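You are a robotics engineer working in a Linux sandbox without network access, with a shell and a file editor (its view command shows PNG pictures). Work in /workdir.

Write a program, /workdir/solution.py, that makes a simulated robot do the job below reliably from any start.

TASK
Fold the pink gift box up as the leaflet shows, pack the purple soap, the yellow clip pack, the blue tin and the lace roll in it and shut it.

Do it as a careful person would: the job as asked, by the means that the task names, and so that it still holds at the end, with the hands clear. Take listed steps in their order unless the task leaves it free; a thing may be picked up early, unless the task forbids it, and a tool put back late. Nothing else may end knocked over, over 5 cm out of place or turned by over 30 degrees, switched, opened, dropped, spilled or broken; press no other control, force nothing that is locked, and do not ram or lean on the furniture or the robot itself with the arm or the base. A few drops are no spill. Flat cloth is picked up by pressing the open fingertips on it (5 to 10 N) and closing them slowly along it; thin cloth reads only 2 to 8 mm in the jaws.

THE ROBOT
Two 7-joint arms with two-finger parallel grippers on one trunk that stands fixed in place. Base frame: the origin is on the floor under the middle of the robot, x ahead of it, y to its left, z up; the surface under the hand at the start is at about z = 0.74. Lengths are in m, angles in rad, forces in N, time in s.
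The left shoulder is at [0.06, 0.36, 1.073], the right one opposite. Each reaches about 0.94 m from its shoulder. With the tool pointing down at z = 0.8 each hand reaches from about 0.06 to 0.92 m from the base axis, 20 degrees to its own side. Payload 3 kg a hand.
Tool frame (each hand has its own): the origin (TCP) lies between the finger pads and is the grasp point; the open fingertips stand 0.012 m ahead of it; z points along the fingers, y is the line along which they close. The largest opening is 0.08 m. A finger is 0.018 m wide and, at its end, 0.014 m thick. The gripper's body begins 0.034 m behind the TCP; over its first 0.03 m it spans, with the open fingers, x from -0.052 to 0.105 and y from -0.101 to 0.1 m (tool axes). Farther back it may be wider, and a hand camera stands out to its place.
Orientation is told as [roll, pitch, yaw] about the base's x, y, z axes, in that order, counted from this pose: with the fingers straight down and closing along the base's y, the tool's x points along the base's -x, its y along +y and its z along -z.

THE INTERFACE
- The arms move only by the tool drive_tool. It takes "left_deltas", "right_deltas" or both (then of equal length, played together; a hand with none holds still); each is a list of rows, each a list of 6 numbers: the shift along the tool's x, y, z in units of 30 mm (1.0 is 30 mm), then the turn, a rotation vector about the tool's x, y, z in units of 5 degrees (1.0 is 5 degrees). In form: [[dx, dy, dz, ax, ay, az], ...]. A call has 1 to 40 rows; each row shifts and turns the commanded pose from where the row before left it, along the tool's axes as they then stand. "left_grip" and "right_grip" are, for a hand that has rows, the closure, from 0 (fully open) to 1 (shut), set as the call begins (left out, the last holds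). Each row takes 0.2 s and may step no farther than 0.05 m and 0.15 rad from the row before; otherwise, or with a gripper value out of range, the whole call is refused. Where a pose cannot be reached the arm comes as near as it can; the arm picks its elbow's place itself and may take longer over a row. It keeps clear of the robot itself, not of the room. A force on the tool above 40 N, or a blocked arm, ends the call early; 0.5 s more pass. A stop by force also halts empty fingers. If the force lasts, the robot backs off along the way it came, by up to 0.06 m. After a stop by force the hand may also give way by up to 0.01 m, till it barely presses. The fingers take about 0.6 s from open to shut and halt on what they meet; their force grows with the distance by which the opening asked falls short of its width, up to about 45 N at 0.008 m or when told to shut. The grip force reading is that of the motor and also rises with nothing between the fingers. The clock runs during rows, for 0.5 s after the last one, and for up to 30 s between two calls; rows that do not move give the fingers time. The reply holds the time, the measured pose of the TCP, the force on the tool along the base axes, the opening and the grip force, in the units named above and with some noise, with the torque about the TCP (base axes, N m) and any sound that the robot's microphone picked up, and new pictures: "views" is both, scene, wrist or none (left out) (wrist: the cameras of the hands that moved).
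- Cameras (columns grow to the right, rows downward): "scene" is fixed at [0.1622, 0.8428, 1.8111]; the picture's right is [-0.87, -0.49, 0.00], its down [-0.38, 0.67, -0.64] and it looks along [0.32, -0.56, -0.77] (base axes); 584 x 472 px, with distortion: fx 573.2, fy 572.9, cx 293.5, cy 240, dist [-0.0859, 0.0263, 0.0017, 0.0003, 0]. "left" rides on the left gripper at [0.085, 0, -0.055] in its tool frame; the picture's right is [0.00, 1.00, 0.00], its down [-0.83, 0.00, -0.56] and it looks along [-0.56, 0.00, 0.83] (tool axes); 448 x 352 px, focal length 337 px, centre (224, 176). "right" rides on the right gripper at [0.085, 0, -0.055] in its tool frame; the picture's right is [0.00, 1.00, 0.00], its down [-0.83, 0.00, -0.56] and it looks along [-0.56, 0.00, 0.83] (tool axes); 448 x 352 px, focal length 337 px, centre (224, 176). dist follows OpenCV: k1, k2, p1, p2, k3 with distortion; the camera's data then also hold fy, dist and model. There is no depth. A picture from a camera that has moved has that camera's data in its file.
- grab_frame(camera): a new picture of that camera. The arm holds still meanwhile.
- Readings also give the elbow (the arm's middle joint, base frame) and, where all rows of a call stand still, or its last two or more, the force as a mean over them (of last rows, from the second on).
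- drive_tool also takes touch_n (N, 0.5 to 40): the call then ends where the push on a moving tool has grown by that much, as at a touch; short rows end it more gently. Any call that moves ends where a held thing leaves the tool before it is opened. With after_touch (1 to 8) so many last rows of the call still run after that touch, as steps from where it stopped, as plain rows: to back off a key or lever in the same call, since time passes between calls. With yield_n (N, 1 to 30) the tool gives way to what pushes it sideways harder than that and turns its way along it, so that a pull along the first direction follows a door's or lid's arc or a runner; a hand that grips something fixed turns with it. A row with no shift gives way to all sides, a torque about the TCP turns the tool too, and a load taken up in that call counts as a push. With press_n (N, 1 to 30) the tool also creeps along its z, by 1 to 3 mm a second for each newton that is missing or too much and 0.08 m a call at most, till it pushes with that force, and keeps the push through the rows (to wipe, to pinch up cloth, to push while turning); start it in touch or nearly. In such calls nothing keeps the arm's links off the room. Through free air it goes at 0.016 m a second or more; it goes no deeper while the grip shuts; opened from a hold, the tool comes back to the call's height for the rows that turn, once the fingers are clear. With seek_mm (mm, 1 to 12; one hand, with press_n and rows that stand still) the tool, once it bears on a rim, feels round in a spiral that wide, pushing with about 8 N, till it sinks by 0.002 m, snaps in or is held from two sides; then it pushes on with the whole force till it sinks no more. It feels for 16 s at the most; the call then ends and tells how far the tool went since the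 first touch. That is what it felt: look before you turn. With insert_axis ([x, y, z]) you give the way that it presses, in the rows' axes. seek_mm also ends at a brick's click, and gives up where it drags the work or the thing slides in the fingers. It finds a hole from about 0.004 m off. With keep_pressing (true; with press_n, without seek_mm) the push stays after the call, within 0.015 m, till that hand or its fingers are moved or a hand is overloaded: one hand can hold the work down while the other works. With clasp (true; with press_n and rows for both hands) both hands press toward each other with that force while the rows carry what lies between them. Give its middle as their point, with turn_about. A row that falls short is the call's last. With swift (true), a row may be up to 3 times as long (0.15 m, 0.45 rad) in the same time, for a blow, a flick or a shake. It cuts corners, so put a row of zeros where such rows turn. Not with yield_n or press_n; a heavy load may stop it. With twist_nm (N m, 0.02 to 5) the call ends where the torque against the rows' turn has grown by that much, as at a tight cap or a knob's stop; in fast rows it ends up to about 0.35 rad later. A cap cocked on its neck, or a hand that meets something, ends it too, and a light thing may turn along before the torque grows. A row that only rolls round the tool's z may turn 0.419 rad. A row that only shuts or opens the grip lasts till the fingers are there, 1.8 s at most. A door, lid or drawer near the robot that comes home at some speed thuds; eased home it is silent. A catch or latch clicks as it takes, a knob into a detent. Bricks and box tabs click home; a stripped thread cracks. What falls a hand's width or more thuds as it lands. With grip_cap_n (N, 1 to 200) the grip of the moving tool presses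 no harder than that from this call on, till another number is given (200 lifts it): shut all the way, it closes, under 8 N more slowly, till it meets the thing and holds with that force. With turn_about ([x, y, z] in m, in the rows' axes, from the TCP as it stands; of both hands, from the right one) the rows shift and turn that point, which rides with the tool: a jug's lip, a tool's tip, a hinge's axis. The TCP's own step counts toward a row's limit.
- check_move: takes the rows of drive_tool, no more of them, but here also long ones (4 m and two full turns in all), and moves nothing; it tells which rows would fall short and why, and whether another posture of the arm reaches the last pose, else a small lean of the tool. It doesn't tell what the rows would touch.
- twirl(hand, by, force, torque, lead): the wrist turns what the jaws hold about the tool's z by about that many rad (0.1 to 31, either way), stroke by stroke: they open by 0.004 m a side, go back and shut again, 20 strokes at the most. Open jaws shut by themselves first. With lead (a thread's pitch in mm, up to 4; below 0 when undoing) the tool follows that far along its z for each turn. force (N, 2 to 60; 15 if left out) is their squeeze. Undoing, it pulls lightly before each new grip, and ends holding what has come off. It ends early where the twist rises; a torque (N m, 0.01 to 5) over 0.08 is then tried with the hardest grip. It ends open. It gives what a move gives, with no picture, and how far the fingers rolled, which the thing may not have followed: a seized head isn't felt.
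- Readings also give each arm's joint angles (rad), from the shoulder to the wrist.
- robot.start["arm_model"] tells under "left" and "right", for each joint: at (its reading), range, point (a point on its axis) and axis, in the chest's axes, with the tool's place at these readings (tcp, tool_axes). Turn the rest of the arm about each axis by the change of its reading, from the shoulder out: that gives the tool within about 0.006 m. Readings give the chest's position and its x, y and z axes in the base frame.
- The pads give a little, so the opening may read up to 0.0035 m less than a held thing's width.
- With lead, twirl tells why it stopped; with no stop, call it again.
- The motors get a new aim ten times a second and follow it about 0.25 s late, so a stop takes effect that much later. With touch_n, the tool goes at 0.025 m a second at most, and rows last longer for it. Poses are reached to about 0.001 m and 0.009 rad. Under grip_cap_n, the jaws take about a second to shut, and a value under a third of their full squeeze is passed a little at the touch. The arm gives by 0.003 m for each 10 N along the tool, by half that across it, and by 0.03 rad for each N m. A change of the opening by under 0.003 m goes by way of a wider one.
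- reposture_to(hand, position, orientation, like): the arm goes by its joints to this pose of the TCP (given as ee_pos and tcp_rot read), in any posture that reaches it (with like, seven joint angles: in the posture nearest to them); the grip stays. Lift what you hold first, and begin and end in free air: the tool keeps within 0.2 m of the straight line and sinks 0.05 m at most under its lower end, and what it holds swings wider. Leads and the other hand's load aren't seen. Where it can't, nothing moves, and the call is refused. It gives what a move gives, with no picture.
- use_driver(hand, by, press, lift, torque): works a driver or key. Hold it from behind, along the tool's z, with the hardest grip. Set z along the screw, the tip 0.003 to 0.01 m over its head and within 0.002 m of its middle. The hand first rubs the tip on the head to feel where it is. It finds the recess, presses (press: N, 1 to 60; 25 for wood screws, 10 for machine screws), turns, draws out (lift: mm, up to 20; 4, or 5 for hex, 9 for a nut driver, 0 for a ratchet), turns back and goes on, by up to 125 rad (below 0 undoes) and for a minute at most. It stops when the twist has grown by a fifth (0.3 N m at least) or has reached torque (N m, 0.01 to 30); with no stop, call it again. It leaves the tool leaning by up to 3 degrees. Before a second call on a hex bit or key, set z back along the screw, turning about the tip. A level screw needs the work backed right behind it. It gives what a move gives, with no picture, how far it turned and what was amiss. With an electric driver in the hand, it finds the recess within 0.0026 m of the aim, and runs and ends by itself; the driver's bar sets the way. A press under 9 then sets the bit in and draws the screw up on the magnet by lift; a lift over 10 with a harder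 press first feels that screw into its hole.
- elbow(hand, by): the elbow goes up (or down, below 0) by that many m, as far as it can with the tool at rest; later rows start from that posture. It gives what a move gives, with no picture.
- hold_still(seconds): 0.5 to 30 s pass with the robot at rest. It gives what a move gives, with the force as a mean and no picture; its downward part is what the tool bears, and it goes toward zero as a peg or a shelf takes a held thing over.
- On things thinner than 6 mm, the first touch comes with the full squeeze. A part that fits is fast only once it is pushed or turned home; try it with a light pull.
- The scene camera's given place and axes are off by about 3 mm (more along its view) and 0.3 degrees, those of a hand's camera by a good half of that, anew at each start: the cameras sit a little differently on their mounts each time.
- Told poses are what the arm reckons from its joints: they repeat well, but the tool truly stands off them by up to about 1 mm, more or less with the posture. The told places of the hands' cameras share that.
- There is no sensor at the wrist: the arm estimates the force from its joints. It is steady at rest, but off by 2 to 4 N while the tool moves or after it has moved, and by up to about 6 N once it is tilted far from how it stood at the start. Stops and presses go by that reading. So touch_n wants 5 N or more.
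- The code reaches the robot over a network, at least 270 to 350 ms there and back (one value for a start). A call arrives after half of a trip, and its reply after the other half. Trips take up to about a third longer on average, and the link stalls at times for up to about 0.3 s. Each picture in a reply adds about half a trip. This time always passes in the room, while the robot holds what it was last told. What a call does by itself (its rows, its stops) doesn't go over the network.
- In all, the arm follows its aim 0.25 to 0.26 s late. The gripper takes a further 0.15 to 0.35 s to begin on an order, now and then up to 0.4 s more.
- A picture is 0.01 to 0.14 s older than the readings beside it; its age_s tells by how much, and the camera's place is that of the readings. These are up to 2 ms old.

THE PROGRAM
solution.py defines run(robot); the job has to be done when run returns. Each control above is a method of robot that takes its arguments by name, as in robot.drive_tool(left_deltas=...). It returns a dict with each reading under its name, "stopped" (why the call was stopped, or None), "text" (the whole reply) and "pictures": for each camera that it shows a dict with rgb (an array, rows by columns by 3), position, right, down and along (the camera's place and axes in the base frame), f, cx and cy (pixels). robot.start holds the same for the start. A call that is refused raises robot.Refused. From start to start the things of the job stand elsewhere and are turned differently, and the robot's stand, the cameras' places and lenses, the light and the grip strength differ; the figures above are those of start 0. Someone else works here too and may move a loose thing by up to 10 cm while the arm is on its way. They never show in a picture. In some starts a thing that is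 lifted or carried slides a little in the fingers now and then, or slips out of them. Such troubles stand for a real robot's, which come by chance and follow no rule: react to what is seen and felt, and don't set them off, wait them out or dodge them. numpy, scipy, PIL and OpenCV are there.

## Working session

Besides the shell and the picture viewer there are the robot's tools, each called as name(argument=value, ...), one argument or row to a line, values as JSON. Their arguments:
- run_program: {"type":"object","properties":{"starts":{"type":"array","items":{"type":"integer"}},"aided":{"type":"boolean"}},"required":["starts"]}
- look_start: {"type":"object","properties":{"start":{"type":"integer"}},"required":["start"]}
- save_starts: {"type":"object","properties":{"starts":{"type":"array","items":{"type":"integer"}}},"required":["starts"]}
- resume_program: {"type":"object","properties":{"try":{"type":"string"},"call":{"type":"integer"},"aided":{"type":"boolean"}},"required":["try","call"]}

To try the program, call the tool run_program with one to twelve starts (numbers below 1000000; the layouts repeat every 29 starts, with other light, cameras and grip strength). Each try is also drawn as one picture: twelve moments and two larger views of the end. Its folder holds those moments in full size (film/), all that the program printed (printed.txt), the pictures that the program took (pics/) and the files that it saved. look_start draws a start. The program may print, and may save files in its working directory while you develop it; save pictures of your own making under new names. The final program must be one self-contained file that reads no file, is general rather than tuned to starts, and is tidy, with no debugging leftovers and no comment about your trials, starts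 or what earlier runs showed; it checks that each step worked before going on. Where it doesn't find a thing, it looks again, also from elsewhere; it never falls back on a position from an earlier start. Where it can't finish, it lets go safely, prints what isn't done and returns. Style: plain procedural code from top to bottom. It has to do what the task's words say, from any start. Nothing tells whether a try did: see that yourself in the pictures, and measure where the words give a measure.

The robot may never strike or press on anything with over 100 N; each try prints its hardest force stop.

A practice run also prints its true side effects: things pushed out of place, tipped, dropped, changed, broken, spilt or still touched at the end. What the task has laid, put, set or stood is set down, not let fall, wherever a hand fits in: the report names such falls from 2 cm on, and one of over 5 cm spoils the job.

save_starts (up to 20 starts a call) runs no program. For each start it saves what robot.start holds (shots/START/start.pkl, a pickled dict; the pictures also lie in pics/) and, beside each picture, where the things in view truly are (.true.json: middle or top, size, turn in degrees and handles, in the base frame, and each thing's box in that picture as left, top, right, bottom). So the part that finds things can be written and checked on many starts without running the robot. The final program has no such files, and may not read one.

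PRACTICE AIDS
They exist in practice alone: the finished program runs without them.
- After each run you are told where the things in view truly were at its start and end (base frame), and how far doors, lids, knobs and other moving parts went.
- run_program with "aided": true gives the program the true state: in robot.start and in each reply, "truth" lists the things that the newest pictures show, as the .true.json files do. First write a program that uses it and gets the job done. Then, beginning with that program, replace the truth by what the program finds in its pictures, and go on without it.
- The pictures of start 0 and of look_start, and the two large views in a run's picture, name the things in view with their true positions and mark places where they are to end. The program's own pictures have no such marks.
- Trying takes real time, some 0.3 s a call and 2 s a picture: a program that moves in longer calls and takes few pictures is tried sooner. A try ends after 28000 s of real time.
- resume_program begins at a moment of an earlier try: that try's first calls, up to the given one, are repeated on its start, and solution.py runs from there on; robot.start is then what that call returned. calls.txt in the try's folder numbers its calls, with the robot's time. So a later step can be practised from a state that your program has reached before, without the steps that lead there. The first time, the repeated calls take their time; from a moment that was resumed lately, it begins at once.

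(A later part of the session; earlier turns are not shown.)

```bash
cd /workdir && cat src/p5.py src/dbg.py
```

```text
# ---------------------------------------------------------------- packing

GRIP_HEIGHT = 8.0       # of the fingertips over what a good lies on
SQUEEZE = 15
TOUCH = 9


def other(hand):
    return HANDS[1 - HANDS.index(hand)]


def placed_rim(name, lying):
    return apply(on_table(lying.place), good_rim(name, lying.level + GOODS[name].size[2]))


def clash(poses, width, but, loaded=False):
    """How far the box and the goods, all but one, would come within 5 mm of a hand at these poses."""
    points = [apply(pose, EDGE_POINTS[name, CARD][0]) for name, pose in panel_frames(state.place, state.angles).items()
              if name != "base"]
    for name, lying in state.lying.items():
        rim = placed_rim(name, lying)
        points += [np.linspace(rim, corner, 9).reshape(-1, 3) for corner in rim[::len(rim) // 4]] * (name != but)
    points = np.vstack(points)
    fingers = [((-9, 9), sorted((s * width / 2, s * (width / 2 + thick))), z)
               for s in (-1, 1) for thick, z in ((14, (-5, 12)), (24, (-34, -8)))]
    low, high = np.moveaxis(np.array(HAND_BLOCKS + fingers + [LOAD_BLOCK] * loaded), 2, 0)
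    seen = [apply(np.linalg.inv(pose), points)[:, None] for pose in poses]
    return max(0, 5 + max(np.minimum(one - low, high - one).min(2).max() for one in seen))


def viewpoints(spot):
    """Hands and poses for looking straight down on a spot, the easiest first."""
    x, y = np.clip(spot[0], 330, state.edge + TABLE_DEPTH - 60), spot[1]
    options = [(hand, yaw, tip(x, y, TABLE_Z + 215, yaw, 25)) for hand in HANDS for yaw in range(0, 360, 45)]
    options.sort(key=lambda one: hand_trouble(one[0], one[2][None]) + 0.03 * abs(wrap(one[1] + 90 * SIDE_OF[one[0]])))
    return [(hand, pose) for hand, _, pose in options]


def inspect(spot, viewpoint=0):
    """Look straight down on a spot; the goods that lie there are noted and their names returned."""
    hand, pose = viewpoints(spot)[viewpoint]
    views = photograph({hand: pose, other(hand): parked(other(hand), spot)})
    if in_box(spot)[1] and not locate(views):
        look()
    found = {name: sight(name, view) for name in GOODS for view in views if view.hand == hand}
    found = {name: lying for name, lying in found.items() if lying}
    state.lying.update(found)
    state.expected.update({name: lying.place[:2] for name, lying in found.items()})
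    return found


def find(name):
    """Look for a good where it ought to be, then round that spot, then all over the table."""
    spot = state.expected.get(name, state.board)
    near = [spot + 110 * np.array([cos(a), sin(a)]) for a in range(0, 360, 90)]
    far = [(state.edge + x, y) for y in range(-420, 481, 180) for x in (130, 370)]
    state.lying.pop(name, None)
    for where, viewpoint in [(spot, 0), (spot, 2), (spot, 3)] + [(one, 0) for one in near + [state.place] + far]:
        if name in inspect(where, viewpoint):
            return state.lying[name]
    raise Unfinished(f"the {name} was not found lying flat")


def grip_yaws(name):
    """The tool's yaws, from the way of a good's width, at which the jaws span it as they should."""
    return (90, 270) if GOODS[name].across == GOODS[name].size[0] else (0, 180)


def grips_on(name, lying):
    yaws = range(0, 360, 30) if GOODS[name].round else grip_yaws(name)
    return [on_table(lying.place) @ tip(0, 0, lying.level + GRIP_HEIGHT, yaw) for yaw in yaws]


def drop_pose(name, yaw):
    return tip(*GOODS[name].drop, CARD + GRIP_HEIGHT - 0.5, yaw)


def packing_ways():
    """The right hand's poses in the box, for choosing where the box is to stand."""
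    return [[go({"right": lifted(drop_pose(name, 90 if GOODS[name].across < 60 else yaw), z)})
             for name in GOODS for z in (120, 0)] for yaw in (0, 180)]


def best_grip(name, lying, width):
    """The hand, its pose on the good and its yaw in the box that will give the least trouble."""
    def trouble(hand, pose):
        return hand_trouble(hand, np.array([[pose, lifted(pose, 110)]]))[0]

    grips = [(grip, 5 * clash([grip], width, name)) for grip in grips_on(name, lying)]
    options = []
    for hand in HANDS:
        for yaw in grip_yaws(name):
            drop = box_frame() @ drop_pose(name, yaw)
            cost = trouble(hand, drop) + 20 * (yaw == 270)
            options += [(cost + tight + trouble(hand, grip) + 0.03 * abs(heading(hand, grip) - heading(hand, drop)),
                         hand, grip, yaw) for grip, tight in grips]
    return min(options, key=lambda option: option[0])[1:]


def holds(hand, name):
    return abs(opening(hand) - GOODS[name].across + 1) < 4


def lower(hand, pose):
    """Go down to a pose, or to a touch on the way; the result is how far short the hand has stopped."""
    try:
        drive({hand: pose}, step=5, rest=1, touch_n=TOUCH)
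    except Trouble:
        pass
    return state.aim[hand][2, 3] - pose[2, 3]


def carry(hand, name, end, **options):
    """Take a held good to a pose: up, across as low as is clear, and down."""
    start = state.aim[hand]
    for height in (80, 110, 150, SAFE_Z):
        way = [lifted(pose, max(0, TABLE_Z + height - fingertip(pose)[2])) for pose in (start, end)]
        if clash(poses_between(hand, *way, 12), GOODS[name].across, name, loaded=True) == 0:
            break
    drive({hand: way + [end], other(hand): []}, step=25, **options)
    if not holds(hand, name):
        raise Trouble("it has slipped")


def release(hand, name):
    set_openings({hand: GOODS[name].across + 6}, rest=4)
    state.expected[name] = state.aim[hand][:2, 3]
    state.lying.pop(name, None)
    drive({hand: lifted(state.aim[hand], 60)}, step=12)


def pick_up(name, lying):
    """Grip a good after a last look at it from close by; the result is the hand and its yaw in the box."""
    width = min(80, GOODS[name].across + (8 if lying.level == CARD else 18))
    hand, grip, yaw = best_grip(name, lying, width)
    zero_drift()
    travel({hand: lifted(grip, 105), other(hand): parked(other(hand), lying.place)},
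           rest=2, pictures=True, openings={hand: width})
    closer = next(sight(name, view) for view in new_views() if view.hand == hand)
    if closer is None or np.linalg.norm(closer.place[:2] - lying.place[:2]) > 12:
        state.doubts += 1
        if lying.level != CARD and (closer or state.doubts < 2):
            raise Trouble("it is not where it was")
        closer = lying
    state.doubts = 0
    if GOODS[name].round:
        closer.place[2] = lying.place[2]
    grip = min(grips_on(name, closer), key=lambda pose: np.abs(pose - grip)[:3, :3].sum())
    drive({hand: [lifted(grip, 60), lifted(grip, 50 if lying.level == CARD else 22)]}, step=20)
    if lower(hand, grip) > 2:
        raise Trouble("a finger came down on something")
    set_openings({hand: 0}, rest=7, grip_cap_n=SQUEEZE)
    if not holds(hand, name):
        raise Trouble("the jaws did not close on it squarely")
    return hand, yaw


def put_in(name, lying):
    """Move a good into the box. If it can't be set down there, it goes back to where it was."""
    hand, yaw = pick_up(name, lying)
    taken_from = state.aim[hand]
    try:
        for _ in range(3):
            place = state.place
            carry(hand, name, lifted(box_frame() @ drop_pose(name, yaw), 120), rest=2, pictures=True)
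            if not locate(new_views()):
                raise Trouble("the box is not where it was")
            if np.linalg.norm(state.place[:2] - place[:2]) < 15:
                break
        drop = box_frame() @ drop_pose(name, yaw)
        drive({hand: [lifted(drop, 100), lifted(drop, 58)]}, step=20)
        if lower(hand, drop) > 7 or not holds(hand, name):
            raise Trouble("it did not go in")
        release(hand, name)
    except Trouble:
        state.expected[name] = state.aim[hand][:2, 3]
        wait(1)
        if state.pinching[hand] and opening(hand) > 10:
            carry(hand, name, lifted(taken_from, 30))
            lower(hand, taken_from)
            release(hand, name)
        look()
        raise


def shove(name, spot):
    """Push a good that lies at this spot of the box toward its side, which makes room for the next."""
    slot = np.array(GOODS[name].slot)
    behind = np.array([-np.sign(slot[0]) * (GOODS[name].size[0] + NEARLY_SHUT + 28) / 2, 0])

    def moves(hand):
        def finger(at, gap, z=CARD + GRIP_HEIGHT):
            return {hand: tip(*(at + behind * (1 + gap / abs(behind[0]))), z, 90)}
        return [go(finger(spot, 7, 130), openings={hand: NEARLY_SHUT}), go(finger(spot, 7, 32), step=20),
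                go(finger(spot, 7), step=5, touch_n=TOUCH), go(finger(spot, 0), step=3), go(finger(slot, 0), step=3, rest=1),
                go(finger(slot, 6), step=3), go(finger(slot, 6, 80), step=20)]

    ways = [moves(hand) for hand in HANDS]
    perform(ways[troubles_at(state.place[None], ways).argmin()])


def stowed(name, lying):
    """Whether a good lies on the box's floor, clear of where the lid's wings and flap will come."""
    rim = apply(np.linalg.inv(box_frame()), placed_rim(name, lying))[:, :2]
    low, high = GOODS[name].zone
    return (rim >= low).all() and (rim <= high).all()


def pack(name):
    for _ in range(2 * TRIES):
        lying = find(name)
        if stowed(name, lying):
            return
        spot, inside = in_box(lying.place)
        to_go = np.array(GOODS[name].slot) - spot
        askew = 0 if GOODS[name].round else abs(wrap(2 * (lying.place[2] - state.place[2]))) / 2
        try:
            if inside and askew < 25 and 0 < to_go[0] * np.sign(GOODS[name].slot[0]) < 45 and abs(to_go[1]) < 14:
                shove(name, spot)
            else:
                put_in(name, lying)
        except Trouble as trouble:
            print(f"{name}: {trouble}")
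            let_go()
    if not in_box(find(name).place)[1]:
        raise Unfinished(f"the {name} could not be packed")


def pack_goods():
    state.packing, state.margin = True, 54
    try:
        choose_way([packing_ways(), shutting_ways()])
    except Trouble as trouble:
        print("moving the box:", trouble)
        let_go()
        look()
    for name in GOODS:
        pack(name)
    seen = inspect(state.place)
    for name in GOODS:
        if name not in seen or not in_box(seen[name].place)[1]:
            pack(name)


# ---------------------------------------------------------------- shutting the lid

HANDOVER = 51           # the lid's angle at which the hands change over to the wings


def straddle(s, lid, out, up=0):
    """Open jaws astride the lid's edge and its wing, with the lid at this angle on the upright back wall."""
    swing = turned_about((0, 66.6, 1.5), (90, 0, 0)) @ turned_about((0, 115.5, 1.5), (lid, 0, 0))
    return mirrored(swing @ frame((89 + out, 220, 21.85 - up), (0, 140, 0)) @ tip(0, 0, 0, 270, -10, at=(9, -17)), s)


def lid_finger(s, v, z):
    return tip(s * 35, v + 9, z, 270)


def on_lid(s, lid, off=0):
    arm = np.interp(lid, (0, 90), (112, 100))
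    return lid_finger(s, 66.6 - arm * sin(lid) + 1.5 * cos(lid) + off, 50.5 + arm * cos(lid) + 1.5 * sin(lid) + off)


def swing_lid(worker, holder, s):
    """Hold the front wall down and push the lid up and over till its wings are just above the sides."""
    def press(z):
        return tip(0, -64, z, 90, -40, at=(9, 0))

    back, lid = state.angles["back wall"], state.angles["back wall"] + state.angles["lid"]
    v = 66.6 + 49 * cos(back) + 125.5 * cos(lid) + 20
    first = int(np.clip(np.degrees(np.arctan2(49 * sin(back) + 124 * sin(lid), v - 86.6)), 25, 88))
    rising = [lid_finger(s, 66.6 + 174.5 * cos(a) + 1.5 * sin(a), 1.5 + 173 * sin(a) - np.interp(a, (30, 43, 90), (22, 29, 10)))
              for a in range(first, 89, 3)]
    return [go({holder: press(90), worker: lid_finger(s, v, 200)}, openings={holder: 50, worker: NEARLY_SHUT}),
            go({holder: press(58)}, step=12), go({holder: press(48)}, step=2, rest=1),
            go({worker: lid_finger(s, v, fingertip(rising[0])[2])}, step=20),
            go({worker: rising + [on_lid(s, a) for a in range(3, HANDOVER + 1, 3)]}, hold=8),
            go({holder: press(60)}, step=3),
            go({holder: mirrored(tip(-60, -120, 110, 90, -20), s)}),
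            go({holder: mirrored(tip(-200, -80, 150, 90), s)}, openings={holder: 34})]


def tuck_wings(worker, holder, s):
    """Take the lid over by its wings, one hand after the other, squeeze them in and lower it.

    The wings are squeezed till one of them lies on its finger's pad, which centres the loose box.
    """
    def approach(side):
        return [straddle(side, HANDOVER, out, up) for out, up in ((60, 30), (25, 8), (25, 0))]

    def both(*stages):
        """Each stage: the lid's angle, how far the jaws are out and up, and how far the box is drawn forward."""
        return {hand: [frame((0, -drawn, 0)) @ straddle(side, angle, out, up) for angle, out, up, drawn in stages]
                for hand, side in ((worker, s), (holder, -s))}

    squeeze = [(47, 18, 0, 3), (44, 13, 0, 4), (41, 9, 0, 5), (37, 2, 0, 6), (37, -6, 0, 7), (37, -14, 0, 9), (38, -14, 0, 16)]
    sink = [(a, np.interp(a, (53, 68), (-14, 8)), 0, 16 + (min(a, 62) - 38) / 2) for a in range(41, 72, 3)]
    return [go({holder: approach(-s)}, step=15),
            go({worker: on_lid(s, HANDOVER, 25)}, step=6),
            go({worker: [mirrored(tip(200, 60, 200, 180), s), mirrored(tip(220, 0, 180, 90), s)]}, openings={worker: 34}),
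            go({worker: approach(s)}, step=15),
            go(both(*squeeze, *sink), step=9, hold=5),
            go(both((71, 14, 12, 28)), step=4), go(both((71, 40, 50, 28)), step=12)]


def shutting_ways():
    return [swing_lid(*hands, s) + tuck_wings(*hands, s) for hands, s in ((HANDS[::-1], 1), (HANDS, -1))]


def press_lid(hand):
    def finger(z):
        return {hand: tip(0, -25, z, 90)}

    return [go(finger(150), openings={hand: NEARLY_SHUT}), go(finger(115), step=15), go(finger(50), step=3, hold=8),
            go(finger(62), step=3), go(finger(100), step=15)]


def wings_inside():
    return state.angles["back wall"] > 78 and state.angles["lid"] > 50


def shut_box():
    """Tuck the wings in and press the lid home, till it is seen to stay down with no hand on it."""
    def shape(back, lid):
        return {"back wall": back, "lid": lid, **{name + " wing": 88 if lid > 45 else 55 for name in NAME_OF.values()}}

    state.margin = 0
    shapes = [shape(back, lid) for back in (35, 50, 65, 80, 90) for lid in range(0, 91, 10)]
    for _ in range(TRIES + 1):
        if wings_inside():
            if attempt("lid", [[press_lid(hand) for hand in HANDS]], carrying=False):
                state.angles.update(shape(89, 92))
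                wait(5)
        elif attempt("wings", [shutting_ways()]):
            state.angles.update(shape(89, 66))
            state.place = state.place + (*box_frame()[:2, 1] * -35, 0)
        look(shapes)
        if state.angles["back wall"] > 84 and state.angles["back wall"] + state.angles["lid"] > 177:
            return
    raise Unfinished("the lid would not stay shut")


# ======== development only
import pickle, os, time as _time, json as _json
np.set_printoptions(precision=1, suppress=True, linewidth=220)
CFG = _json.loads('''@CFG@''')
_D = SimpleNamespace(calls=0, T={}, new=[], done=[], log=None, n=0, t0=_time.time())
_TN = {'left wing': 'left lid wing', 'right wing': 'right lid wing', 'flap': 'lid flap'}
def _ab(n): return ''.join(w[0] for w in n.split()).upper() if n != 'flap' else 'LF'
def _note(r):
    tr = r.get('truth')
    if tr:
        tr = tr['things'] if isinstance(tr, dict) else tr
        _D.new = [t['name'] for t in tr]; _D.T.update({t['name']: t for t in tr})
def _true():
    b = _D.T.get('pink gift box') if 'pink gift box' in _D.new else None
    an = {n: _D.T['pink gift box ' + _TN.get(n, n)]['now'] for n in PANELS if 'pink gift box ' + _TN.get(n, n) in _D.new}
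    return (np.array([b['centre'][0] * 1000, b['centre'][1] * 1000, b['yaw']]) if b else None), an
class _Robot:
    def __init__(s, r): s.r = r; s.Refused = r.Refused; s.start = r.start
    def __getattr__(s, name):
        def call(*a, **k):
            t0 = _time.time()
            try: r = getattr(s.r, name)(*a, **k)
            except s.Refused as e: _say('REFUSED', name, e); raise
            _D.calls += 1; _note(r)
            if name == 'check_move': print(_D.calls, 'CHECK', f'{_time.time()-t0:.1f}s', len(k['left_deltas']), r['text'][:CFG.get('chk', 160)].replace('\n', ' / '), file=_D.log, flush=True)
            if name == 'reposture_to' and wound_up(k['hand']): _say(_D.calls, 'UNWIND', k['hand'], np.degrees(state.reply[k['hand'] + '_joint angles']).round(), np.degrees(r[k['hand'] + '_joint angles']).round(), r['stopped'], f"t={r['time']:.0f}")
            if name in ('drive_tool', 'hold_still'):
                B = np.linalg.inv(box_frame()); keep = state.reply; state.reply = r
                t = f"{_D.calls} t={r['time']:.0f}"
                for h in HANDS:
                    if h + '_deltas' in k or name == 'hold_still':
                        t += f" {h[0]}{fingertip(B @ tool_pose(h))} F{np.round(B[:3, :3] @ np.array(r[h + '_wrist_force'])).astype(int)} o{opening(h):.0f}" + ''.join(f" q{j+1}={np.degrees(r[h + '_joint angles'][j]):.0f}" for j in (2, 4) if abs(r[h + '_joint angles'][j]) > 1.9) + (f"/{r[h + '_grasp_force']:.0f}" if r[h + '_grasp_force'] > 3 else '')
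                state.reply = keep
                if r['stopped']: t += ' STOP ' + str(r['stopped'])[:200]
                t += ''.join(' ' + l[:200] for l in r['text'].split('\n') if 'heard' in l or 'short' in l)
                if name == 'drive_tool' and CFG.get('peek') and _D.step in CFG['peek'] and k.get('views') != 'wrist':
                    cam = CFG.get('cam', 'scene'); cam = [h for h in HANDS if h + '_deltas' in k][-1] if cam == 'own' else cam
                    _note(s.r.grab_frame(camera=cam)); _D.calls += 1; p, an = _true()
                    t += ' | ' + ' '.join(f'{_ab(n)}={a:.0f}' for n, a in an.items() if n in CFG.get('show', PANELS) and abs(a) > 0.6)
                    if p is not None: t += f" box{apply(B, (*p[:2], 740))[:2]} {wrap(p[2] - state.place[2]):.0f}"
                print(t, file=_D.log, flush=True)
            return r
        return call
def _say(*a):
    print(*a, file=_D.log, flush=True)
_new_views = new_views
def new_views():
    _D.n += 1
    keep = {k: v for k, v in vars(state).items() if k not in ('robot', 'room', 'tried')}
    if CFG.get('save', 1): pickle.dump(dict(state=keep, step=_D.step, calls=_D.calls), open(f'v{_D.n:03d}.pkl', 'wb'))
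    _D.views = _new_views()
    return _D.views
def _report(tag):
    p, an = _true()
    t = f"{tag} v{_D.n} c{_D.calls} t={state.reply['time']:.0f} at[{state.place[0]:.0f},{state.place[1]:.0f},{state.place[2]:.0f}] mm={mismatch(_D.views):.3f}"
    if p is not None: t += f" err[{state.place[0]-p[0]:.1f},{state.place[1]-p[1]:.1f},{wrap(state.place[2]-p[2]):.1f}]"
    for n in PANELS:
        if n == _D.step or (n in an and abs(an[n] - state.angles[n]) > 4) or (_D.step == 'front wall' and n in ('wall top', 'inner wall')) or (_D.step == 'shut' and n in ('lid', 'back wall', 'flap', 'left wing', 'right wing')):
            t += f" {_ab(n)}={state.angles[n]:.0f}/{an[n]:.0f}" if n in an else f" {_ab(n)}={state.angles[n]:.0f}"
    _say(t)
_look = look
def look(*a, **k):
    try: _look(*a, **k)
    finally:
        _report('  look'); pickle.dump(dict(state={k: v for k, v in vars(state).items() if k not in ('robot', 'tried')}, done=_D.done, calls=_D.calls, n=_D.n), open(f'ck_{_D.calls}.pkl', 'wb'))
_find = find
def find(name):
    l = _find(name); t = _D.T.get(name); sp, ins = in_box(l.place)
    _say(f"  find v{_D.n} c{_D.calls} L{l.level:.0f} " + (f"in{sp} y{wrap(2*(l.place[2]-state.place[2]))/2*(not GOODS[name].round):.0f}" if ins else f"{l.place}") + (f" err{l.place[:2] - np.array(t['centre'][:2]) * 1000}" if t else ''))
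    if ins: _report('   box')
    return l
_carry_to = carry_to
def carry_to(t):
    _say('  carry', np.array(t)); _carry_to(t)
def _step(fn, name):
    def wrapped(*a, **k):
        n = name(*a)
        if n in _D.done: return
        _D.step = n
        pickle.dump(dict(state={k: v for k, v in vars(state).items() if k not in ('robot', 'tried')}, done=_D.done, calls=_D.calls, n=_D.n), open(f'ck_{_D.calls}.pkl', 'wb'))
        if CFG.get('until') == n: raise SystemExit
        _say(f'{n} (call {_D.calls}, real {_time.time()-_D.t0:.0f})')
        out = fn(*a, **k); _D.done.append(n)
        if n == 'survey': _report(f'  edge {state.edge}')
        return out
    return wrapped
survey = _step(survey, lambda: 'survey')
crease = _step(crease, lambda p, *a: p)
lock_front_wall = _step(lock_front_wall, lambda *a: 'front wall')
if 'pack' in globals(): pack = _step(pack, lambda n, *a: n)
_pack_goods = pack_goods
def pack_goods():
    if 'purple soap' not in _D.done: _pack_goods()
if 'shut_box' in globals(): shut_box = _step(shut_box, lambda *a: 'shut')
TRIES = CFG.get('tries', TRIES)
_begin = begin
def begin(robot):
    _D.log = open('log.txt', 'w'); _D.step = ''
    _begin(_Robot(robot)); _note(robot.start)
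    if CFG.get('resume'):
        c = pickle.load(open(CFG['resume'], 'rb'))
        vars(state).update(c['state']); _D.done = c['done'] + CFG.get('done', []); _D.calls = c['calls']; _D.n = c['n']
_print = print
def print(*a, **k):
    if 'file' not in k and _D.log: _print('!!', *a, file=_D.log, flush=True)
    _print(*a, **k)
```

```bash
cd /workdir && cat src/p2.py
```

```text
# ---------------------------------------------------------------- the card

CARD = 3.0
NAME_OF = {1: "right", -1: "left"}


def rectangle(u0, u1, v0, v1):
    return [(u0, v0), (u1, v0), (u1, v1), (u0, v1)]


def describe_panels():
    """For each panel: its parent, a point of its crease, the way it runs from there, its outline."""
    panels = {
        "base": (None, None, None, rectangle(-91.5, 91.5, -66.6, 66.6)),
        "front wall": ("base", (0, -66.7), (0, -1), rectangle(-93, 93, -115.7, -66.7)),
        "wall top": ("front wall", (0, -115.7), (0, -1), rectangle(-89, 89, -122.2, -115.7)),
        "inner wall": ("wall top", (0, -122.2), (0, -1), [
            (86.5, -169), (89, -122.2), (-89, -122.2), (-86.5, -169), (-67, -169), (-67, -172),
            (-33, -172), (-33, -169), (33, -169), (33, -172), (67, -172), (67, -169)]),
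        "back wall": ("base", (0, 66.6), (0, 1), rectangle(-91.5, 91.5, 66.6, 115.5)),
        "lid": ("back wall", (0, 115.5), (0, 1), rectangle(-88.2, 88.2, 115.5, 238.4)),
        "flap": ("lid", (0, 238.4), (0, 1), [(-82, 238.4), (82, 238.4), (71, 280), (-71, 280)]),
    }
    for s, name in NAME_OF.items():
        def placed(outline):
            return [(s * u, v) for u, v in outline[::s]]
        side = name + " side"
        panels[side] = ("base", (s * 91.5, 0), (s, 0), placed(rectangle(91.5, 141, -64, 64)))
        panels[name + " front ear"] = (side, (0, -63), (0, -1), placed(
            [(95, -123), (128, -123), (139, -102), (139, -63), (95, -63)]))
        panels[name + " back ear"] = (side, (0, 63), (0, 1), placed(
            [(95, 63), (139, 63), (139, 100), (128, 120), (95, 120)]))
        panels[name + " wing"] = ("lid", (s * 87.5, 0), (s, 0), placed(
            [(87.5, 120.3), (101.5, 127.5), (114.4, 141), (128.2, 167), (128.2, 217), (87.5, 232.3)]))
    return panels


PANELS = describe_panels()


def panel_frames(place, angles):
    """Where each panel is, in the base frame."""
    frames = {}
    for name, (parent, crease, way, _) in PANELS.items():
        if parent is None:
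            frames[name] = on_table(place)
        else:
            axis = np.array([way[1], -way[0], 0.0])
            frames[name] = frames[parent] @ turned_about((*crease, CARD / 2), axis * angles[name])
    return frames


def outline(name, z, spacing=None):
    """A panel's corners at that height, or points along its edges with their outward normals."""
    corners = np.array([(u, v, z) for u, v in PANELS[name][3]], float)
    if spacing is None:
        return corners
    points, normals = [], []
    for a, b in zip(corners, np.roll(corners, -1, 0)):
        length = np.linalg.norm(b - a)
        count = max(1, int(length / spacing))
        points += [a + (b - a) * (k + 0.5) / count for k in range(count)]
        normals += [np.cross(b - a, (0, 0, 1)) / length] * count
    return np.array(points), np.array(normals)


EDGE_POINTS = {(name, z): outline(name, z, 4.0) for name in PANELS for z in (0.0, CARD)}


# ---------------------------------------------------------------- pictures

HAND_BLOCKS = [((-22, 22), (-103, 103), (-110, -32)), ((-54, 107), (-22, 22), (-97, -43)),
               ((-75, 75), (-90, 90), (-330, -105))]
LOAD_BLOCK = ((-38, 38), (-38, 38), (-2, 23))


def block_corners(block):
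    return np.array([(x, y, z) for x in block[0] for y in block[1] for z in block[2]], float)


def camera(view, mount=None):
    mount = state.mount[view.hand] if mount is None else mount
    return view.told @ frame(mount[:3], mount[3:])


def pixels(view, points, eye=None):
    eye = camera(view) if eye is None else eye
    seen = (points - eye[:3, 3]) @ eye[:3, :3]
    return view.focal * seen[..., :2] / np.maximum(seen[..., 2:], 5) + view.centre


def on_plane(view, spots, z):
    """Where the rays through these pixels meet the level plane z over the table."""
    eye = camera(view)
    rays = np.insert((spots - view.centre) / view.focal, 2, 1, axis=-1) @ eye[:3, :3].T
    return eye[:3, 3] + rays * (TABLE_Z + z - eye[2, 3]) / np.minimum(rays[..., 2:], -0.01)


def fill(image, spots, value):
    cv2.fillPoly(image, [np.round(np.clip(spots, -4000, 4000) * 16).astype(np.int32)], value, shift=4)


def sample(image, spots):
    """The image's values at these pixels, 0 outside it."""
    return cv2.remap(image, spots.astype(np.float32), None, cv2.INTER_LINEAR, borderValue=0)


def make_view(hand, picture):
    """A hand camera's picture with its geometry, its colours and the part the hands leave free."""
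    told = frame(np.array(picture["position"]) * 1000)
    told[:3, :3] = np.column_stack([picture["right"], picture["down"], picture["along"]])
    view = SimpleNamespace(hand=hand, told=told, focal=picture["f"],
                           centre=np.array([picture["cx"], picture["cy"]]) - 0.5)
    rgb = cv2.GaussianBlur(picture["rgb"].astype(np.float32), (0, 0), 0.6)
    if hand not in state.white:
        state.white[hand] = table_colour(rgb)
    view.rgb = rgb / state.white[hand]
    red, green, blue = np.moveaxis(view.rgb, 2, 0)
    view.tint = red + 0.7 * blue - 1.7 * green
    view.pink = np.clip(((view.tint - 3) / (green + 10) - 0.08) / 0.2, 0, 1) * (blue < 1.1 * red + 2)
    view.free = np.ones(red.shape, np.uint8)
    for owner in HANDS:
        gap = opening(owner) / 2
        blocks = [((-12, 10), (s * (gap - 3), s * (gap + 27)), (-45, 13)) for s in (-1, 1)]
        blocks += [LOAD_BLOCK] * state.pinching[owner]
        for block in blocks + (HAND_BLOCKS if owner != hand else []):
            corners = apply(tool_pose(owner), block_corners(block))
            if ((corners - told[:3, 3]) @ told[:3, 2]).min() > 5:
                fill(view.free, cv2.convexHull(pixels(view, corners).astype(np.float32))[:, 0], 0)
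    grid = np.stack(np.meshgrid(np.arange(red.shape[1]), np.arange(red.shape[0])), -1)
    view.rays = np.insert((grid - view.centre) / view.focal, 2, 1, axis=-1).astype(np.float32)
    view.ground = on_plane(view, grid, 0)
    return view


def table_colour(rgb):
    """The commonest hue among a picture's bright pixels, as factors on red, green and blue."""
    bright = rgb[rgb[..., 1] > 0.6 * np.percentile(rgb[..., 1], 90)] + 1
    hues = np.log(bright / bright[:, 1:2])
    counts, reds, blues = np.histogram2d(hues[:, 0], hues[:, 2], 50, [(-0.3, 0.3)] * 2)
    i, j = np.unravel_index(cv2.GaussianBlur(counts, (0, 0), 1.5).argmax(), counts.shape)
    near = np.abs(hues - (reds[i], 0, blues[j])).max(1) < 0.06
    return np.exp(np.median(hues[near], 0)).astype(np.float32)


def new_views():
    return [make_view(hand, picture) for hand, picture in state.reply["pictures"].items() if hand in HANDS]


MAP_CORNER, MAP_CELL = (100, -560), 4.0


def plan_grid(cell):
    """Points that cover the table, rows along x and columns along y."""
    xs, ys = np.arange(MAP_CORNER[0], 1000, cell), np.arange(MAP_CORNER[1], 800, cell)
    return np.stack(np.meshgrid(xs, ys, indexing="ij"), -1)


def from_above(view, image, grid, z=0.0):
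    points = np.concatenate([grid, np.full(grid.shape[:2] + (1,), TABLE_Z + z)], -1)
    return sample(image.astype(np.float32), pixels(view, points))


def plain_background(view):
    """The pixels behind which there is only the table, so that pink there is the box."""
    x, y = view.ground[..., 0], view.ground[..., 1]
    return (x > state.edge + 3) & (x < state.edge + TABLE_DEPTH + 10) & (y > -340) & (y < 750)


# ---------------------------------------------------------------- finding the box

BACKGROUND, CUT_EDGE = -1, -2


def draw(view, place, angles):
    """For each pixel the number of the panel whose pink face shows there, and each panel's face."""
    into_camera = np.linalg.inv(camera(view))
    labels = np.full(view.free.shape, BACKGROUND, np.int16)
    nearness = np.zeros(view.free.shape, np.float32)
    shown = {}
    for number, (name, pose) in enumerate(panel_frames(place, angles).items()):
        low, high = (apply(into_camera @ pose, outline(name, z)) for z in (0.0, CARD))
        shown[name] = CARD if (high[0] - low[0]) @ high[0] < 0 else 0.0
        faces = [(number, high), (number, low[::-1])]
        faces += [(CUT_EDGE, np.array([low[k - 1], low[k], high[k], high[k - 1]])) for k in range(len(low))]
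        for label, corners in faces:
            (ax, ay, az), (bx, by, bz) = corners[1] - corners[0], corners[2] - corners[1]
            normal = np.array([ay * bz - az * by, az * bx - ax * bz, ax * by - ay * bx])
            if normal @ corners[0] > -1e-6 or corners[:, 2].max() < 5:
                continue
            spots = view.focal * corners[:, :2] / np.maximum(corners[:, 2:], 5) + view.centre
            left, top = np.maximum(spots.min(0), 0).astype(int)
            right, bottom = np.maximum(spots.max(0) + 2, 0).astype(int)
            window = np.s_[top:bottom, left:right]
            inside = np.zeros(labels[window].shape, np.uint8)
            if inside.size:
                fill(inside, spots - (left, top), 1)
                near = view.rays[window] @ (normal / (normal @ corners[0])).astype(np.float32)
                near *= 1.002 if label >= 0 else 1.0
                front = (inside > 0) & (near > nearness[window])
                nearness[window][front] = near[front]
                labels[window][front] = label
    return labels, shown


def known_pixels(view, labels):
    """The pixels whose colour the drawing can tell."""
    known = (view.free > 0) & (plain_background(view) | (labels != BACKGROUND))
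    if state.packing:
        corners = apply(box_frame(), block_corners(((-88, 88), (-58, 66), (3, 30))))
        inside = np.zeros(labels.shape, np.uint8)
        fill(inside, cv2.convexHull(pixels(view, corners).astype(np.float32))[:, 0], 1)
        known &= (inside == 0) | (labels < 0) | (view.pink > 0.5)
    return known


def agreement(views, place, angles):
    """Pink pixels that the box so drawn explains, less those it wrongly claims."""
    total = 0.0
    for view in views:
        labels = draw(view, place, angles)[0]
        gain = np.where(plain_background(view), 2 * view.pink - 1, view.pink - 1) * view.free
        total += gain[labels >= 0].sum()
    return total


def mismatch(views, sliver=5):
    """The share of the box's picture that disagrees with its drawing, slivers of so many pixels aside."""
    wrong = area = 0
    for view in views:
        labels = draw(view, state.place, state.angles)[0]
        known = known_pixels(view, labels)
        differs = (known & (np.abs((labels >= 0) - view.pink) > 0.7)).astype(np.uint8)
        wrong += cv2.morphologyEx(differs, cv2.MORPH_OPEN, np.ones((sliver, sliver), np.uint8)).sum()
        area += (known & (labels >= 0)).sum()
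    return wrong / (area + 3000)


def edge_matches(view, reach):
    """For points on the panels' outlines, the nearby pixel where the pink ends."""
    labels, shown = draw(view, state.place, state.angles)
    known = known_pixels(view, labels)
    bare = (known & (labels < 0)).astype(np.float32)
    offsets = np.arange(-reach - 2, reach + 2.1, 0.5)
    matches = []
    for number, (name, pose) in enumerate(panel_frames(state.place, state.angles).items()):
        points, outward = EDGE_POINTS[name, shown[name]]
        spots = pixels(view, apply(pose, points))
        along = pixels(view, apply(pose, points + np.cross(outward, (0, 0, 1)))) - spots
        across = pixels(view, apply(pose, points + outward)) - spots
        normals = along[:, ::-1] * (1, -1) / (np.linalg.norm(along, axis=1, keepdims=True) + 1e-9)
        normals *= np.sign((normals * across).sum(1))[:, None]
        line = spots[:, None] + offsets[:, None] * normals[:, None]
        face = (known & (labels == number)).astype(np.float32)
        good = sample(face, (spots - 2 * normals)[:, None])[:, 0] > 0.7
        good &= sample(bare, (spots + 1.5 * normals)[:, None])[:, 0] > 0.5
        good &= sample(view.free.astype(np.float32), line).min(1) > 0.9
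        tint, pink = sample(view.tint, line), sample(view.pink, line)
        fall = (tint[:, 2:-6] - tint[:, 6:-2]) / (np.abs(tint[:, :-8]) + 3) * (pink[:, :-8] > 0.5)
        best = (fall * (1 - 0.3 * np.abs(offsets[4:-4]) / reach))[:, 1:-1].argmax(1) + 1
        before, peak, after = (fall[np.arange(len(best)), best + k] for k in (-1, 0, 1))
        fine = np.clip((before - after) / np.minimum(before - 2 * peak + after, -1e-3) / 2, -1, 1)
        found = spots + (offsets[4:-4][best] + fine / 2)[:, None] * normals
        good &= peak > 0.25
        if good.any():
            matches.append((name, points[good], normals[good], found[good]))
    return matches


def fit(views, loose=(), calibrate=False, reaches=(10, 6, 4, 3), give=20.0):
    """Refine the box's place, the angles named and, if asked, the cameras' mounts."""
    def unpack(values):
        angles = dict(state.angles, **dict(zip(loose, values[3:])))
        mounts = dict(zip(HANDS, values[-12:].reshape(2, 6))) if calibrate else state.mount
        return values[:3], angles, mounts

    def errors(values):
        place, angles, mounts = unpack(values)
        frames = panel_frames(place, angles)
        parts = [np.zeros(0)]
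        for view, found in zip(views, matches):
            eye = camera(view, mounts[view.hand])
            parts += [((pixels(view, apply(frames[name], points), eye) - spots) * normals).sum(1)
                      for name, points, normals, spots in found]
        return np.concatenate(parts)

    values = np.array([*state.place, *(state.angles[name] for name in loose)], float)
    prior, doubt = values.copy(), [give, give, give / 2] + [3] * len(loose)
    if calibrate:
        values = np.concatenate([values] + [state.mount[hand] for hand in HANDS])
        prior = np.append(prior, np.zeros(12))
        doubt += [0.4, 0.4, 0.4, 0.04, 0.04, 0.04] * 2
    stiffness = 1 / np.array(doubt) ** 2
    for reach in reaches:
        matches = [edge_matches(view, reach) for view in views]
        now = errors(values)
        slopes = np.column_stack([(errors(values + 0.05 * one) - now) / 0.05 for one in np.eye(len(values))])
        change = np.zeros(len(values))
        for scale in (reach, reach / 2, reach / 4, reach / 4):
            weights = 1 / (1 + ((now + slopes @ change) / scale) ** 2) ** 2
            change = np.linalg.solve(slopes.T * weights @ slopes + np.diag(stiffness),
                                     stiffness * (prior - values) - slopes.T * weights @ now)
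        values = values + change
        values[3:3 + len(loose)] = np.maximum(values[3:3 + len(loose)], -1)
        state.place, state.angles, state.mount = unpack(values)


def search(views, yaws, half=95):
    """Put the box where its shadow from each camera best covers the pink, among these yaws."""
    grid = plan_grid(MAP_CELL)
    gains = [from_above(view, np.where(plain_background(view), 2 * view.pink - 1, view.pink - 1) * view.free, grid)
             for view in views]
    best = -np.inf
    for yaw in yaws:
        frames = panel_frames((*state.place[:2], yaw), state.angles)
        score = 0
        for view, gain in zip(views, gains):
            eye, shadow = camera(view)[:3, 3], np.zeros((2 * half + 1,) * 2, np.float32)
            for name, pose in frames.items():
                rays = apply(pose, outline(name, CARD / 2)) - eye
                ground = eye + rays * (TABLE_Z - eye[2]) / np.minimum(rays[:, 2:], -20)
                fill(shadow, (ground[:, 1::-1] - state.place[1::-1]) / MAP_CELL + half, 1)
            score = score + cv2.filter2D(gain, -1, shadow, borderType=cv2.BORDER_CONSTANT)
        if score.max() > best:
            best, place = score.max(), (*grid[np.unravel_index(score.argmax(), score.shape)], yaw)
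    state.place = np.array(place, float)


def scan(views, choices):
    """Take the set of angles, among these and the present ones, that agrees best with the pictures."""
    options = [state.angles] + [dict(state.angles, **choice) for choice in choices]
    state.angles = max(options, key=lambda angles: agreement(views, state.place, angles))


def find_table_edge(views):
    """The x at which the dark floor gives way to the table."""
    grid = plan_grid(2.0)
    rise, count = 0, 0
    for view in views:
        light = from_above(view, np.log(view.rgb[..., 1] + 15), grid)
        free = from_above(view, view.free, grid) > 0.9
        both = free[6:] & free[:-6]
        rise = rise + (np.clip(light[6:] - light[:-6], -0.6, 0.6) * both).sum(1)
        count = count + both.sum(1)
    rise = cv2.GaussianBlur(rise / (count + 60), (0, 0), 2.0).ravel()
    return grid[3 + rise[:230].argmax(), 0, 0]


# ---------------------------------------------------------------- finding the goods

def good_kind(size, across, drop, slot, zone):
    """Its size, the size that the jaws span, where it is set down, where it is pushed and the room it may take."""
    return SimpleNamespace(size=size, round=size[0] == size[1], across=across, drop=drop, slot=slot, zone=zone)


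GOODS = {"yellow clip pack": good_kind((40, 70, 17), 40, (33, 6), (59, 6), ((31, -46), (85, 62))),
         "lace roll": good_kind((48, 48, 18), 48, (-32, 27), (-56, 32), ((-85, 1), (-24, 64))),
         "blue tin": good_kind((48, 48, 18), 48, (-32, -22), (-56, -17), ((-85, -47), (-24, 64))),
         "purple soap": good_kind((44, 66, 18), 66, (4, 8), (4, 8), ((-85, -46), (85, 62)))}
BOARD_TOP = 8.0
CORE_RADIUS = 5.5


def circle(radius, z, count=24):
    angles = np.arange(count) * 360 / count
    return np.column_stack([radius * cos(angles), radius * sin(angles), np.full(count, z)])


def good_rim(name, z, inset=0):
    width, length, _ = GOODS[name].size
    if GOODS[name].round:
        return circle(width / 2 - inset, z)
    return block_corners(((inset - width / 2, width / 2 - inset), (inset - length / 2, length / 2 - inset), (z,)))


def hues(view):
    red, green, blue = np.moveaxis(view.rgb, 2, 0) + 4
    return np.log(red / green), np.log(blue / green)


def colour_masks(view):
    """Which pixels show each good's colour and the board's; the lace roll is known by its tan core."""
    a, b = hues(view)
    return {"purple soap": (a > 0.05) & (b > 0.3) & (b > a + 0.08),
            "yellow clip pack": (b < np.where(view.rgb[..., 1] > 200, -0.25, -0.55)) & (b < -4 * a) & (a > -0.03),
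            "blue tin": (a < -0.2) & (b > 0.25),
            "lace roll": (a - b > 0.14) & (b < -0.06),
            "board": (a - b > 0.2) & (b < -0.08)}


def share(view, mask, points):
    """The share of these points that the mask covers in the picture."""
    return sample(mask.astype(np.float32), pixels(view, points)[None]).mean()


def in_box(spot):
    """A spot of the table in the box frame, and whether it is between the walls."""
    u, v, _ = apply(np.linalg.inv(box_frame()), (*spot[:2], TABLE_Z))
    return np.array([u, v]), abs(u) < 90 and abs(v) < 64


def fit_good(name, view, hull, level):
    """The place (x, y, yaw) of a good whose top, and maybe its sides, span this hull, and the misfit."""
    height = level + GOODS[name].size[2]
    if name == "lace roll":
        top = solid = circle(CORE_RADIUS, height)
    else:
        top = good_rim(name, height - 0.5, 0.8)
        solid = np.vstack([top, good_rim(name, level + 1, 0.8)])
    ways = circle(1, 0)[:, :2].T
    seen = (hull @ ways).max(0) + 0.5

    def errors(place):
        least, most = ((pixels(view, apply(on_table(place), points)) @ ways).max(0) for points in (top, solid))
        return seen - np.clip(seen, least, most)

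    spot = on_plane(view, (hull.min(0) + hull.max(0)) / 2, height)
    best = min((least_squares(errors, (*spot[:2], yaw), loss="soft_l1", max_nfev=15) for yaw in (1, 61, 121)),
               key=lambda result: result.cost)
    return best.x, np.sqrt((best.fun ** 2).mean()) * np.linalg.norm(spot - camera(view)[:3, 3]) / view.focal


def sight(name, view):
    """Where a good lies flat in this picture: its place and the height of what it lies on, or None."""
    masks, (a, b) = colour_masks(view), hues(view)
    height = GOODS[name].size[2]
    mask = cv2.morphologyEx((masks[name] & (view.rgb.max(2) > 20)).astype(np.uint8), cv2.MORPH_OPEN, np.ones((2, 2)))
    count, parts = cv2.connectedComponents(cv2.dilate(mask, np.ones((5, 5) if name == "lace roll" else (11, 11))))
    clear = cv2.erode(view.free, np.ones((3, 3)), borderValue=0) > 0
    found = []
    for number in range(1, count):
        blob = (parts == number) & (mask > 0)
        if blob.sum() < 30 or not clear[blob].all():
            continue
        hull = cv2.convexHull(np.argwhere(blob)[:, ::-1].astype(np.float32))[:, 0] - 0.5
        spot = on_plane(view, (hull.min(0) + hull.max(0)) / 2, height + 4)
        if not state.edge < spot[0] < state.edge + TABLE_DEPTH + 10:
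            continue
        pale = (np.hypot(a, b) < 0.12) & (view.rgb[..., 2] > 1.3 * np.median(view.rgb[..., 2][blob]))
        if name == "lace roll" and share(view, pale, spot + circle(15, 0)) < 0.85:
            continue
        on_board = share(view, masks["board"], spot + circle(38, -height)) > 0.25
        level = CARD if in_box(spot)[1] else BOARD_TOP * on_board
        place, misfit = fit_good(name, view, hull, level)
        if misfit < 2.0:
            found.append((misfit, SimpleNamespace(place=place, level=level)))
    return min(found, key=lambda one: one[0])[1] if found else None


def map_obstacles(views):
    """Note how far each spot of the table is from the board and the goods; False if none is seen."""
    grid = plan_grid(MAP_CELL)
    taken = np.zeros(grid.shape[:2], np.uint8)
    for view in views:
        masks = [mask for name, mask in colour_masks(view).items() if name != "lace roll"]
        coloured = np.any(masks, 0) & (view.rgb.max(2) > 45) & (view.free > 0)
        taken |= from_above(view, coloured, grid, 10) > 0.5
    taken &= (grid[..., 0] > state.edge) & (grid[..., 0] < state.edge + TABLE_DEPTH + 10)
    taken = cv2.morphologyEx(taken, cv2.MORPH_OPEN, np.ones((3, 3), np.uint8))
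    parts = cv2.findContours(taken, cv2.RETR_EXTERNAL, cv2.CHAIN_APPROX_SIMPLE)[0]
    for part in parts:
        cv2.fillConvexPoly(taken, cv2.convexHull(part), 1)
    if taken.sum() * MAP_CELL ** 2 < 20000:
        return False
    state.board = grid[taken > 0].mean(0)
    state.room = MAP_CELL * (cv2.distanceTransform(1 - taken, cv2.DIST_L2, 5)
                             - cv2.distanceTransform(taken, cv2.DIST_L2, 5))
    return True
```

```bash
cd /workdir && awk '/^front wall/{f=1} f' runs/077_start5/log.txt | grep -v CHECK | head -60 | cut -c1-200; echo; awk '/^front wall/{f=1} f' runs/077_start3/log.txt | grep -v CHECK | head -36 | cut -c1-200
```

```text
front wall (call 104, real 308)
108 t=322 l[-95.6  29.9  90.2] F[0 1 0] o40 r[ -15.7 -225.2   89.1] F[0 0 1] o54
109 t=324 l[-95.6  29.6  30.3] F[-2  0  2] o40
110 t=326 l[-91.9  30.5  30.6] F[0 0 3] o2/42
111 t=329 r[ -15.  -187.7    8.7] F[ 1  1 -1] o54
112 t=331 r[ -15.1 -187.8    4.4] F[ 2 -1  7] o54
113 t=332 r[ -15.4 -214.1    9.2] F[-1  1 -1] o54
114 t=336 r[ -15.4 -206.6    2. ] F[ 1 -7  3] o53
115 t=337 r[ -14.3 -205.3    2.2] F[ 2 -7  1] o53
116 t=339 r[ -14.2 -203.5    2.4] F[  2 -11   2] o52
117 t=340 r[ -13.1 -202.7    2.5] F[  2 -10   1] o53
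118 t=342 r[ -12.3 -201.     3.2] F[  3 -10   0] o52
119 t=347 r[ -12.8 -176.9   43.7] F[ 3 -9  8] o53
120 t=352 l[-92.9  36.2  32.2] F[-4 12  2] o2/42 r[ -12.9 -176.6   44. ] F[ 3 -8  9] o53
121 t=355 r[  52.3 -218.8    3.7] F[-1  1  1] o54
122 t=358 r[  51.6 -200.    24.7] F[-1 -3  1] o54
123 t=363 r[ 51.5 -87.7  88.4] F[-2 -2  4] o54
124 t=369 l[-91.5  30.5  30.6] F[0 3 2] o2/42 r[ 51.6 -87.7  88.3] F[-2 -1  4] o54
125 t=373 r[  51.3 -185.9   55.5] F[0 0 0] o54
126 t=377 r[  51.8 -104.4   75.1] F[-1 -1  4] o54
127 t=380 r[ 51.6 -84.8  58.4] F[-1  1  8] o54
128 t=384 l[-91.4  30.4  30.6] F[-1 -1  2] o2/42 r[ 51.7 -85.2  57.6] F[-1  0  8] o54
129 t=387 r[ 52.2 -57.4  40.4] F[-1  0  7] o54
130 t=389 r[ 51.6 -53.2  39.2] F[-1  0  5] o31/4
131 t=391 r[ 51.8 -53.6  14.5] F[0 1 4] o30
132 t=393 r[ 52.3 -59.1  12.9] F[-1 -1  0] o17 STOP stopped in row 4 (right hand): the held thing left the tool; the commanded pose is now the measured one
133 t=395 r[ 52.  -59.9  14.1] F[0 1 0] o17
134 t=397 r[ 51.8 -63.5  13.4] F[1 0 0] o8/42
135 t=398 r[ 51.7 -63.5  13.4] F[-2  0  0] o9/9
136 t=401 r[ 51.1 -63.2   8.4] F[ 0 -6 16] o9/9
137 t=404 r[ 51.7 -59.8  12.9] F[-1  1  0] o18
138 t=406 r[ 52.1 -63.   12.9] F[-1  1  0] o9/42
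139 t=408 r[ 52.  -63.1  12.8] F[-2  1 -1] o9/10
140 t=411 r[ 51.5 -62.8   8.4] F[ 0 -2 16] o9/8
141 t=412 l[-91.9  30.3  30.8] F[0 0 1] o34 r[ 51.7 -63.1  10.4] F[-1  0  0] o30
142 t=414 l[-94.3  30.1  89.2] F[-1  0  1] o34 r[ 52.2 -63.3  77.9] F[-1 -1 -1] o30
143 t=420 l[-157.7  169.7  219.9] F[-1  1 -1] o80 r[157.4  43.6 219.7] F[-1  0  0] o80
  look v19 c143 t=420 at[507,43,-68] mm=0.004 err[0.3,0.2,-0.3] FW=50 WT=77 IW=23/71
  carry [492. 220. -60.]
147 t=431 l[-107.1    0.4   88.8] F[-1  1 -1] o40 r[ 281.4 -174.5  260.5] F[-1 -1  1] o80
148 t=433 l[-96.6  -0.5  26.8] F[1 1 1] o40
149 t=435 l[-96.6  -0.5  27.1] F[-2  0  2] o2/42
150 t=441 l[-265.2   36.9   27.5] F[-1 -2  0] o2/42
151 t=443 l[-96.4  -0.2  27.6] F[-2 -1  1] o30
152 t=444 l[-106.2    0.4   78.5] F[0 0 1] o30
153 t=450 l[-146.8  176.1  219.6] F[ 0  0 -1] o80 r[147.1   4.8 220. ] F[1 0 1] o80
  look v21 c153 t=450 at[491,220,-60] mm=0.000 err[-0.5,0.1,-0.1] FW=48/52 WT=79/33 IW=25/71
157 t=460 l[-95.1  30.7  90.4] F[-1  1  0] o40 r[  51.5 -114.7  103. ] F[-1  0  0] o40
158 t=462 l[-95.2  30.3  30.3] F[0 0 2] o40
159 t=464 l[-91.1  30.6  29.9] F[-1  2  1] o2/42
160 t=465 r[  51.4 -114.5   46.3] F[ 0 -1  0] o40 q5=-119
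161 t=472 r[ 51.9 -48.7  36.8] F[-1 -2  2] o40
162 t=474 r[ 51.8 -52.9  38.3] F[ 1 -1  2] o30
163 t=477 r[ 52.2 -53.4  13.7] F[0 1 0] o30
164 t=479 r[ 52.3 -59.6  13.3] F[-1  1  0] o16 STOP stopped in row 5 (right hand): the held thing left the tool; the commanded pose is now the measured one
165 t=480 r[ 52.3 -59.8  14.4] F[1 1 0] o16
166 t=482 r[ 52.4 -63.4  14.2] F[-1  1  0] o9/35
167 t=484 r[ 52.4 -63.5  14.2] F[-1  1  0] o9/10
168 t=487 r[ 51.2 -62.9   8.3] F[ 1 -2 10] o9/8
169 t=489 r[ 51.7 -59.9  13.4] F[-1  0 -1] o18

front wall (call 116, real 340)
  carry [488.  20. -50.]
120 t=358 l[-107.5   -0.6   88.2] F[-1 -1 -1] o40 r[367.   56.  260.1] F[-1 -1 -1] o80
121 t=360 l[-95.9  -0.2  27.5] F[-1  1  0] o40
122 t=362 l[-96.   -0.2  27.6] F[-2  1  0] o3/30
123 t=368 l[-98.6 -64.3  27.9] F[-1  0  1] o3/30
124 t=370 l[-95.8  -0.   27.9] F[-1  1  1] o30
125 t=371 l[-105.7    0.6   78. ] F[-1  1 -1] o30
126 t=377 l[-129.9  163.1  219.8] F[0 1 0] o80 r[130.2 -56.1 219.8] F[-1 -1 -2] o80
  look v21 c126 t=377 at[489,20,-50] mm=0.000 err[-1.0,-1.1,0.3] FW=1/1 WT=0/0 IW=0
130 t=387 l[-95.6  29.6  90.5] F[2 0 0] o40 r[ -15.  -225.2   90. ] F[-1  1 -2] o54
131 t=389 l[-95.4  30.3  29.8] F[-1  0 -1] o40
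132 t=391 l[-91.5  29.8  30.3] F[0 0 1] o3/30
133 t=393 r[ -15.  -187.9    9.3] F[-1  1  1] o54
134 t=395 r[ -15.2 -187.5    4.7] F[ 0 -2  6] o54
135 t=397 r[ -15.1 -213.5    9.7] F[-2  1  0] o54
136 t=401 r[ -15.  -206.     2.6] F[ 0 -7  1] o53
137 t=402 r[ -14.1 -203.9    2.7] F[ 2 -8 -1] o53
138 t=404 r[ -14.2 -202.8    2.5] F[  3 -11   3] o52
139 t=406 r[ -12.9 -201.7    2.8] F[  3 -10   0] o52
140 t=407 r[ -12.2 -200.7    2.7] F[ 3 -9 -1] o52
141 t=412 r[ -11.8 -177.3   43.2] F[  2 -10   6] o52
142 t=417 l[-92.3  35.7  31.8] F[-3 10  2] o3/30 r[ -11.8 -177.3   43.3] F[  2 -10   6] o52
143 t=421 r[  52.3 -219.3    4.4] F[-2  1  0] o54
144 t=424 r[  52.4 -199.5   25.3] F[-1  1 -1] o54
145 t=428 r[ 52.4 -88.1  88.8] F[-1  0  3] o54
146 t=434 l[-91.2  30.3  30.1] F[0 0 0] o3/30 r[ 52.3 -87.9  88.6] F[-1  1  4] o54
147 t=438 r[  52.2 -185.5   56. ] F[ 0  2 -1] o54
148 t=443 r[  52.3 -103.2   75.4] F[-1 -2  3] o54
149 t=446 r[ 52.2 -85.9  58.2] F[-2  1  8] o54
150 t=450 l[-91.3  30.1  30. ] F[0 0 0] o3/30 r[ 52.2 -86.1  57.4] F[-1  1  6] o54
151 t=453 r[ 52.9 -58.   41. ] F[-1 -2  7] o54
152 t=455 r[ 51.9 -53.1  40.7] F[-3  0  6] o31/5
153 t=457 r[ 53.1 -52.5  15.9] F[0 2 5] o30
154 t=460 r[ 52.9 -58.7  14.7] F[-1  3  2] o22/16
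155 t=462 r[ 52.4 -61.8  15.9] F[1 5 3] o18/24
```

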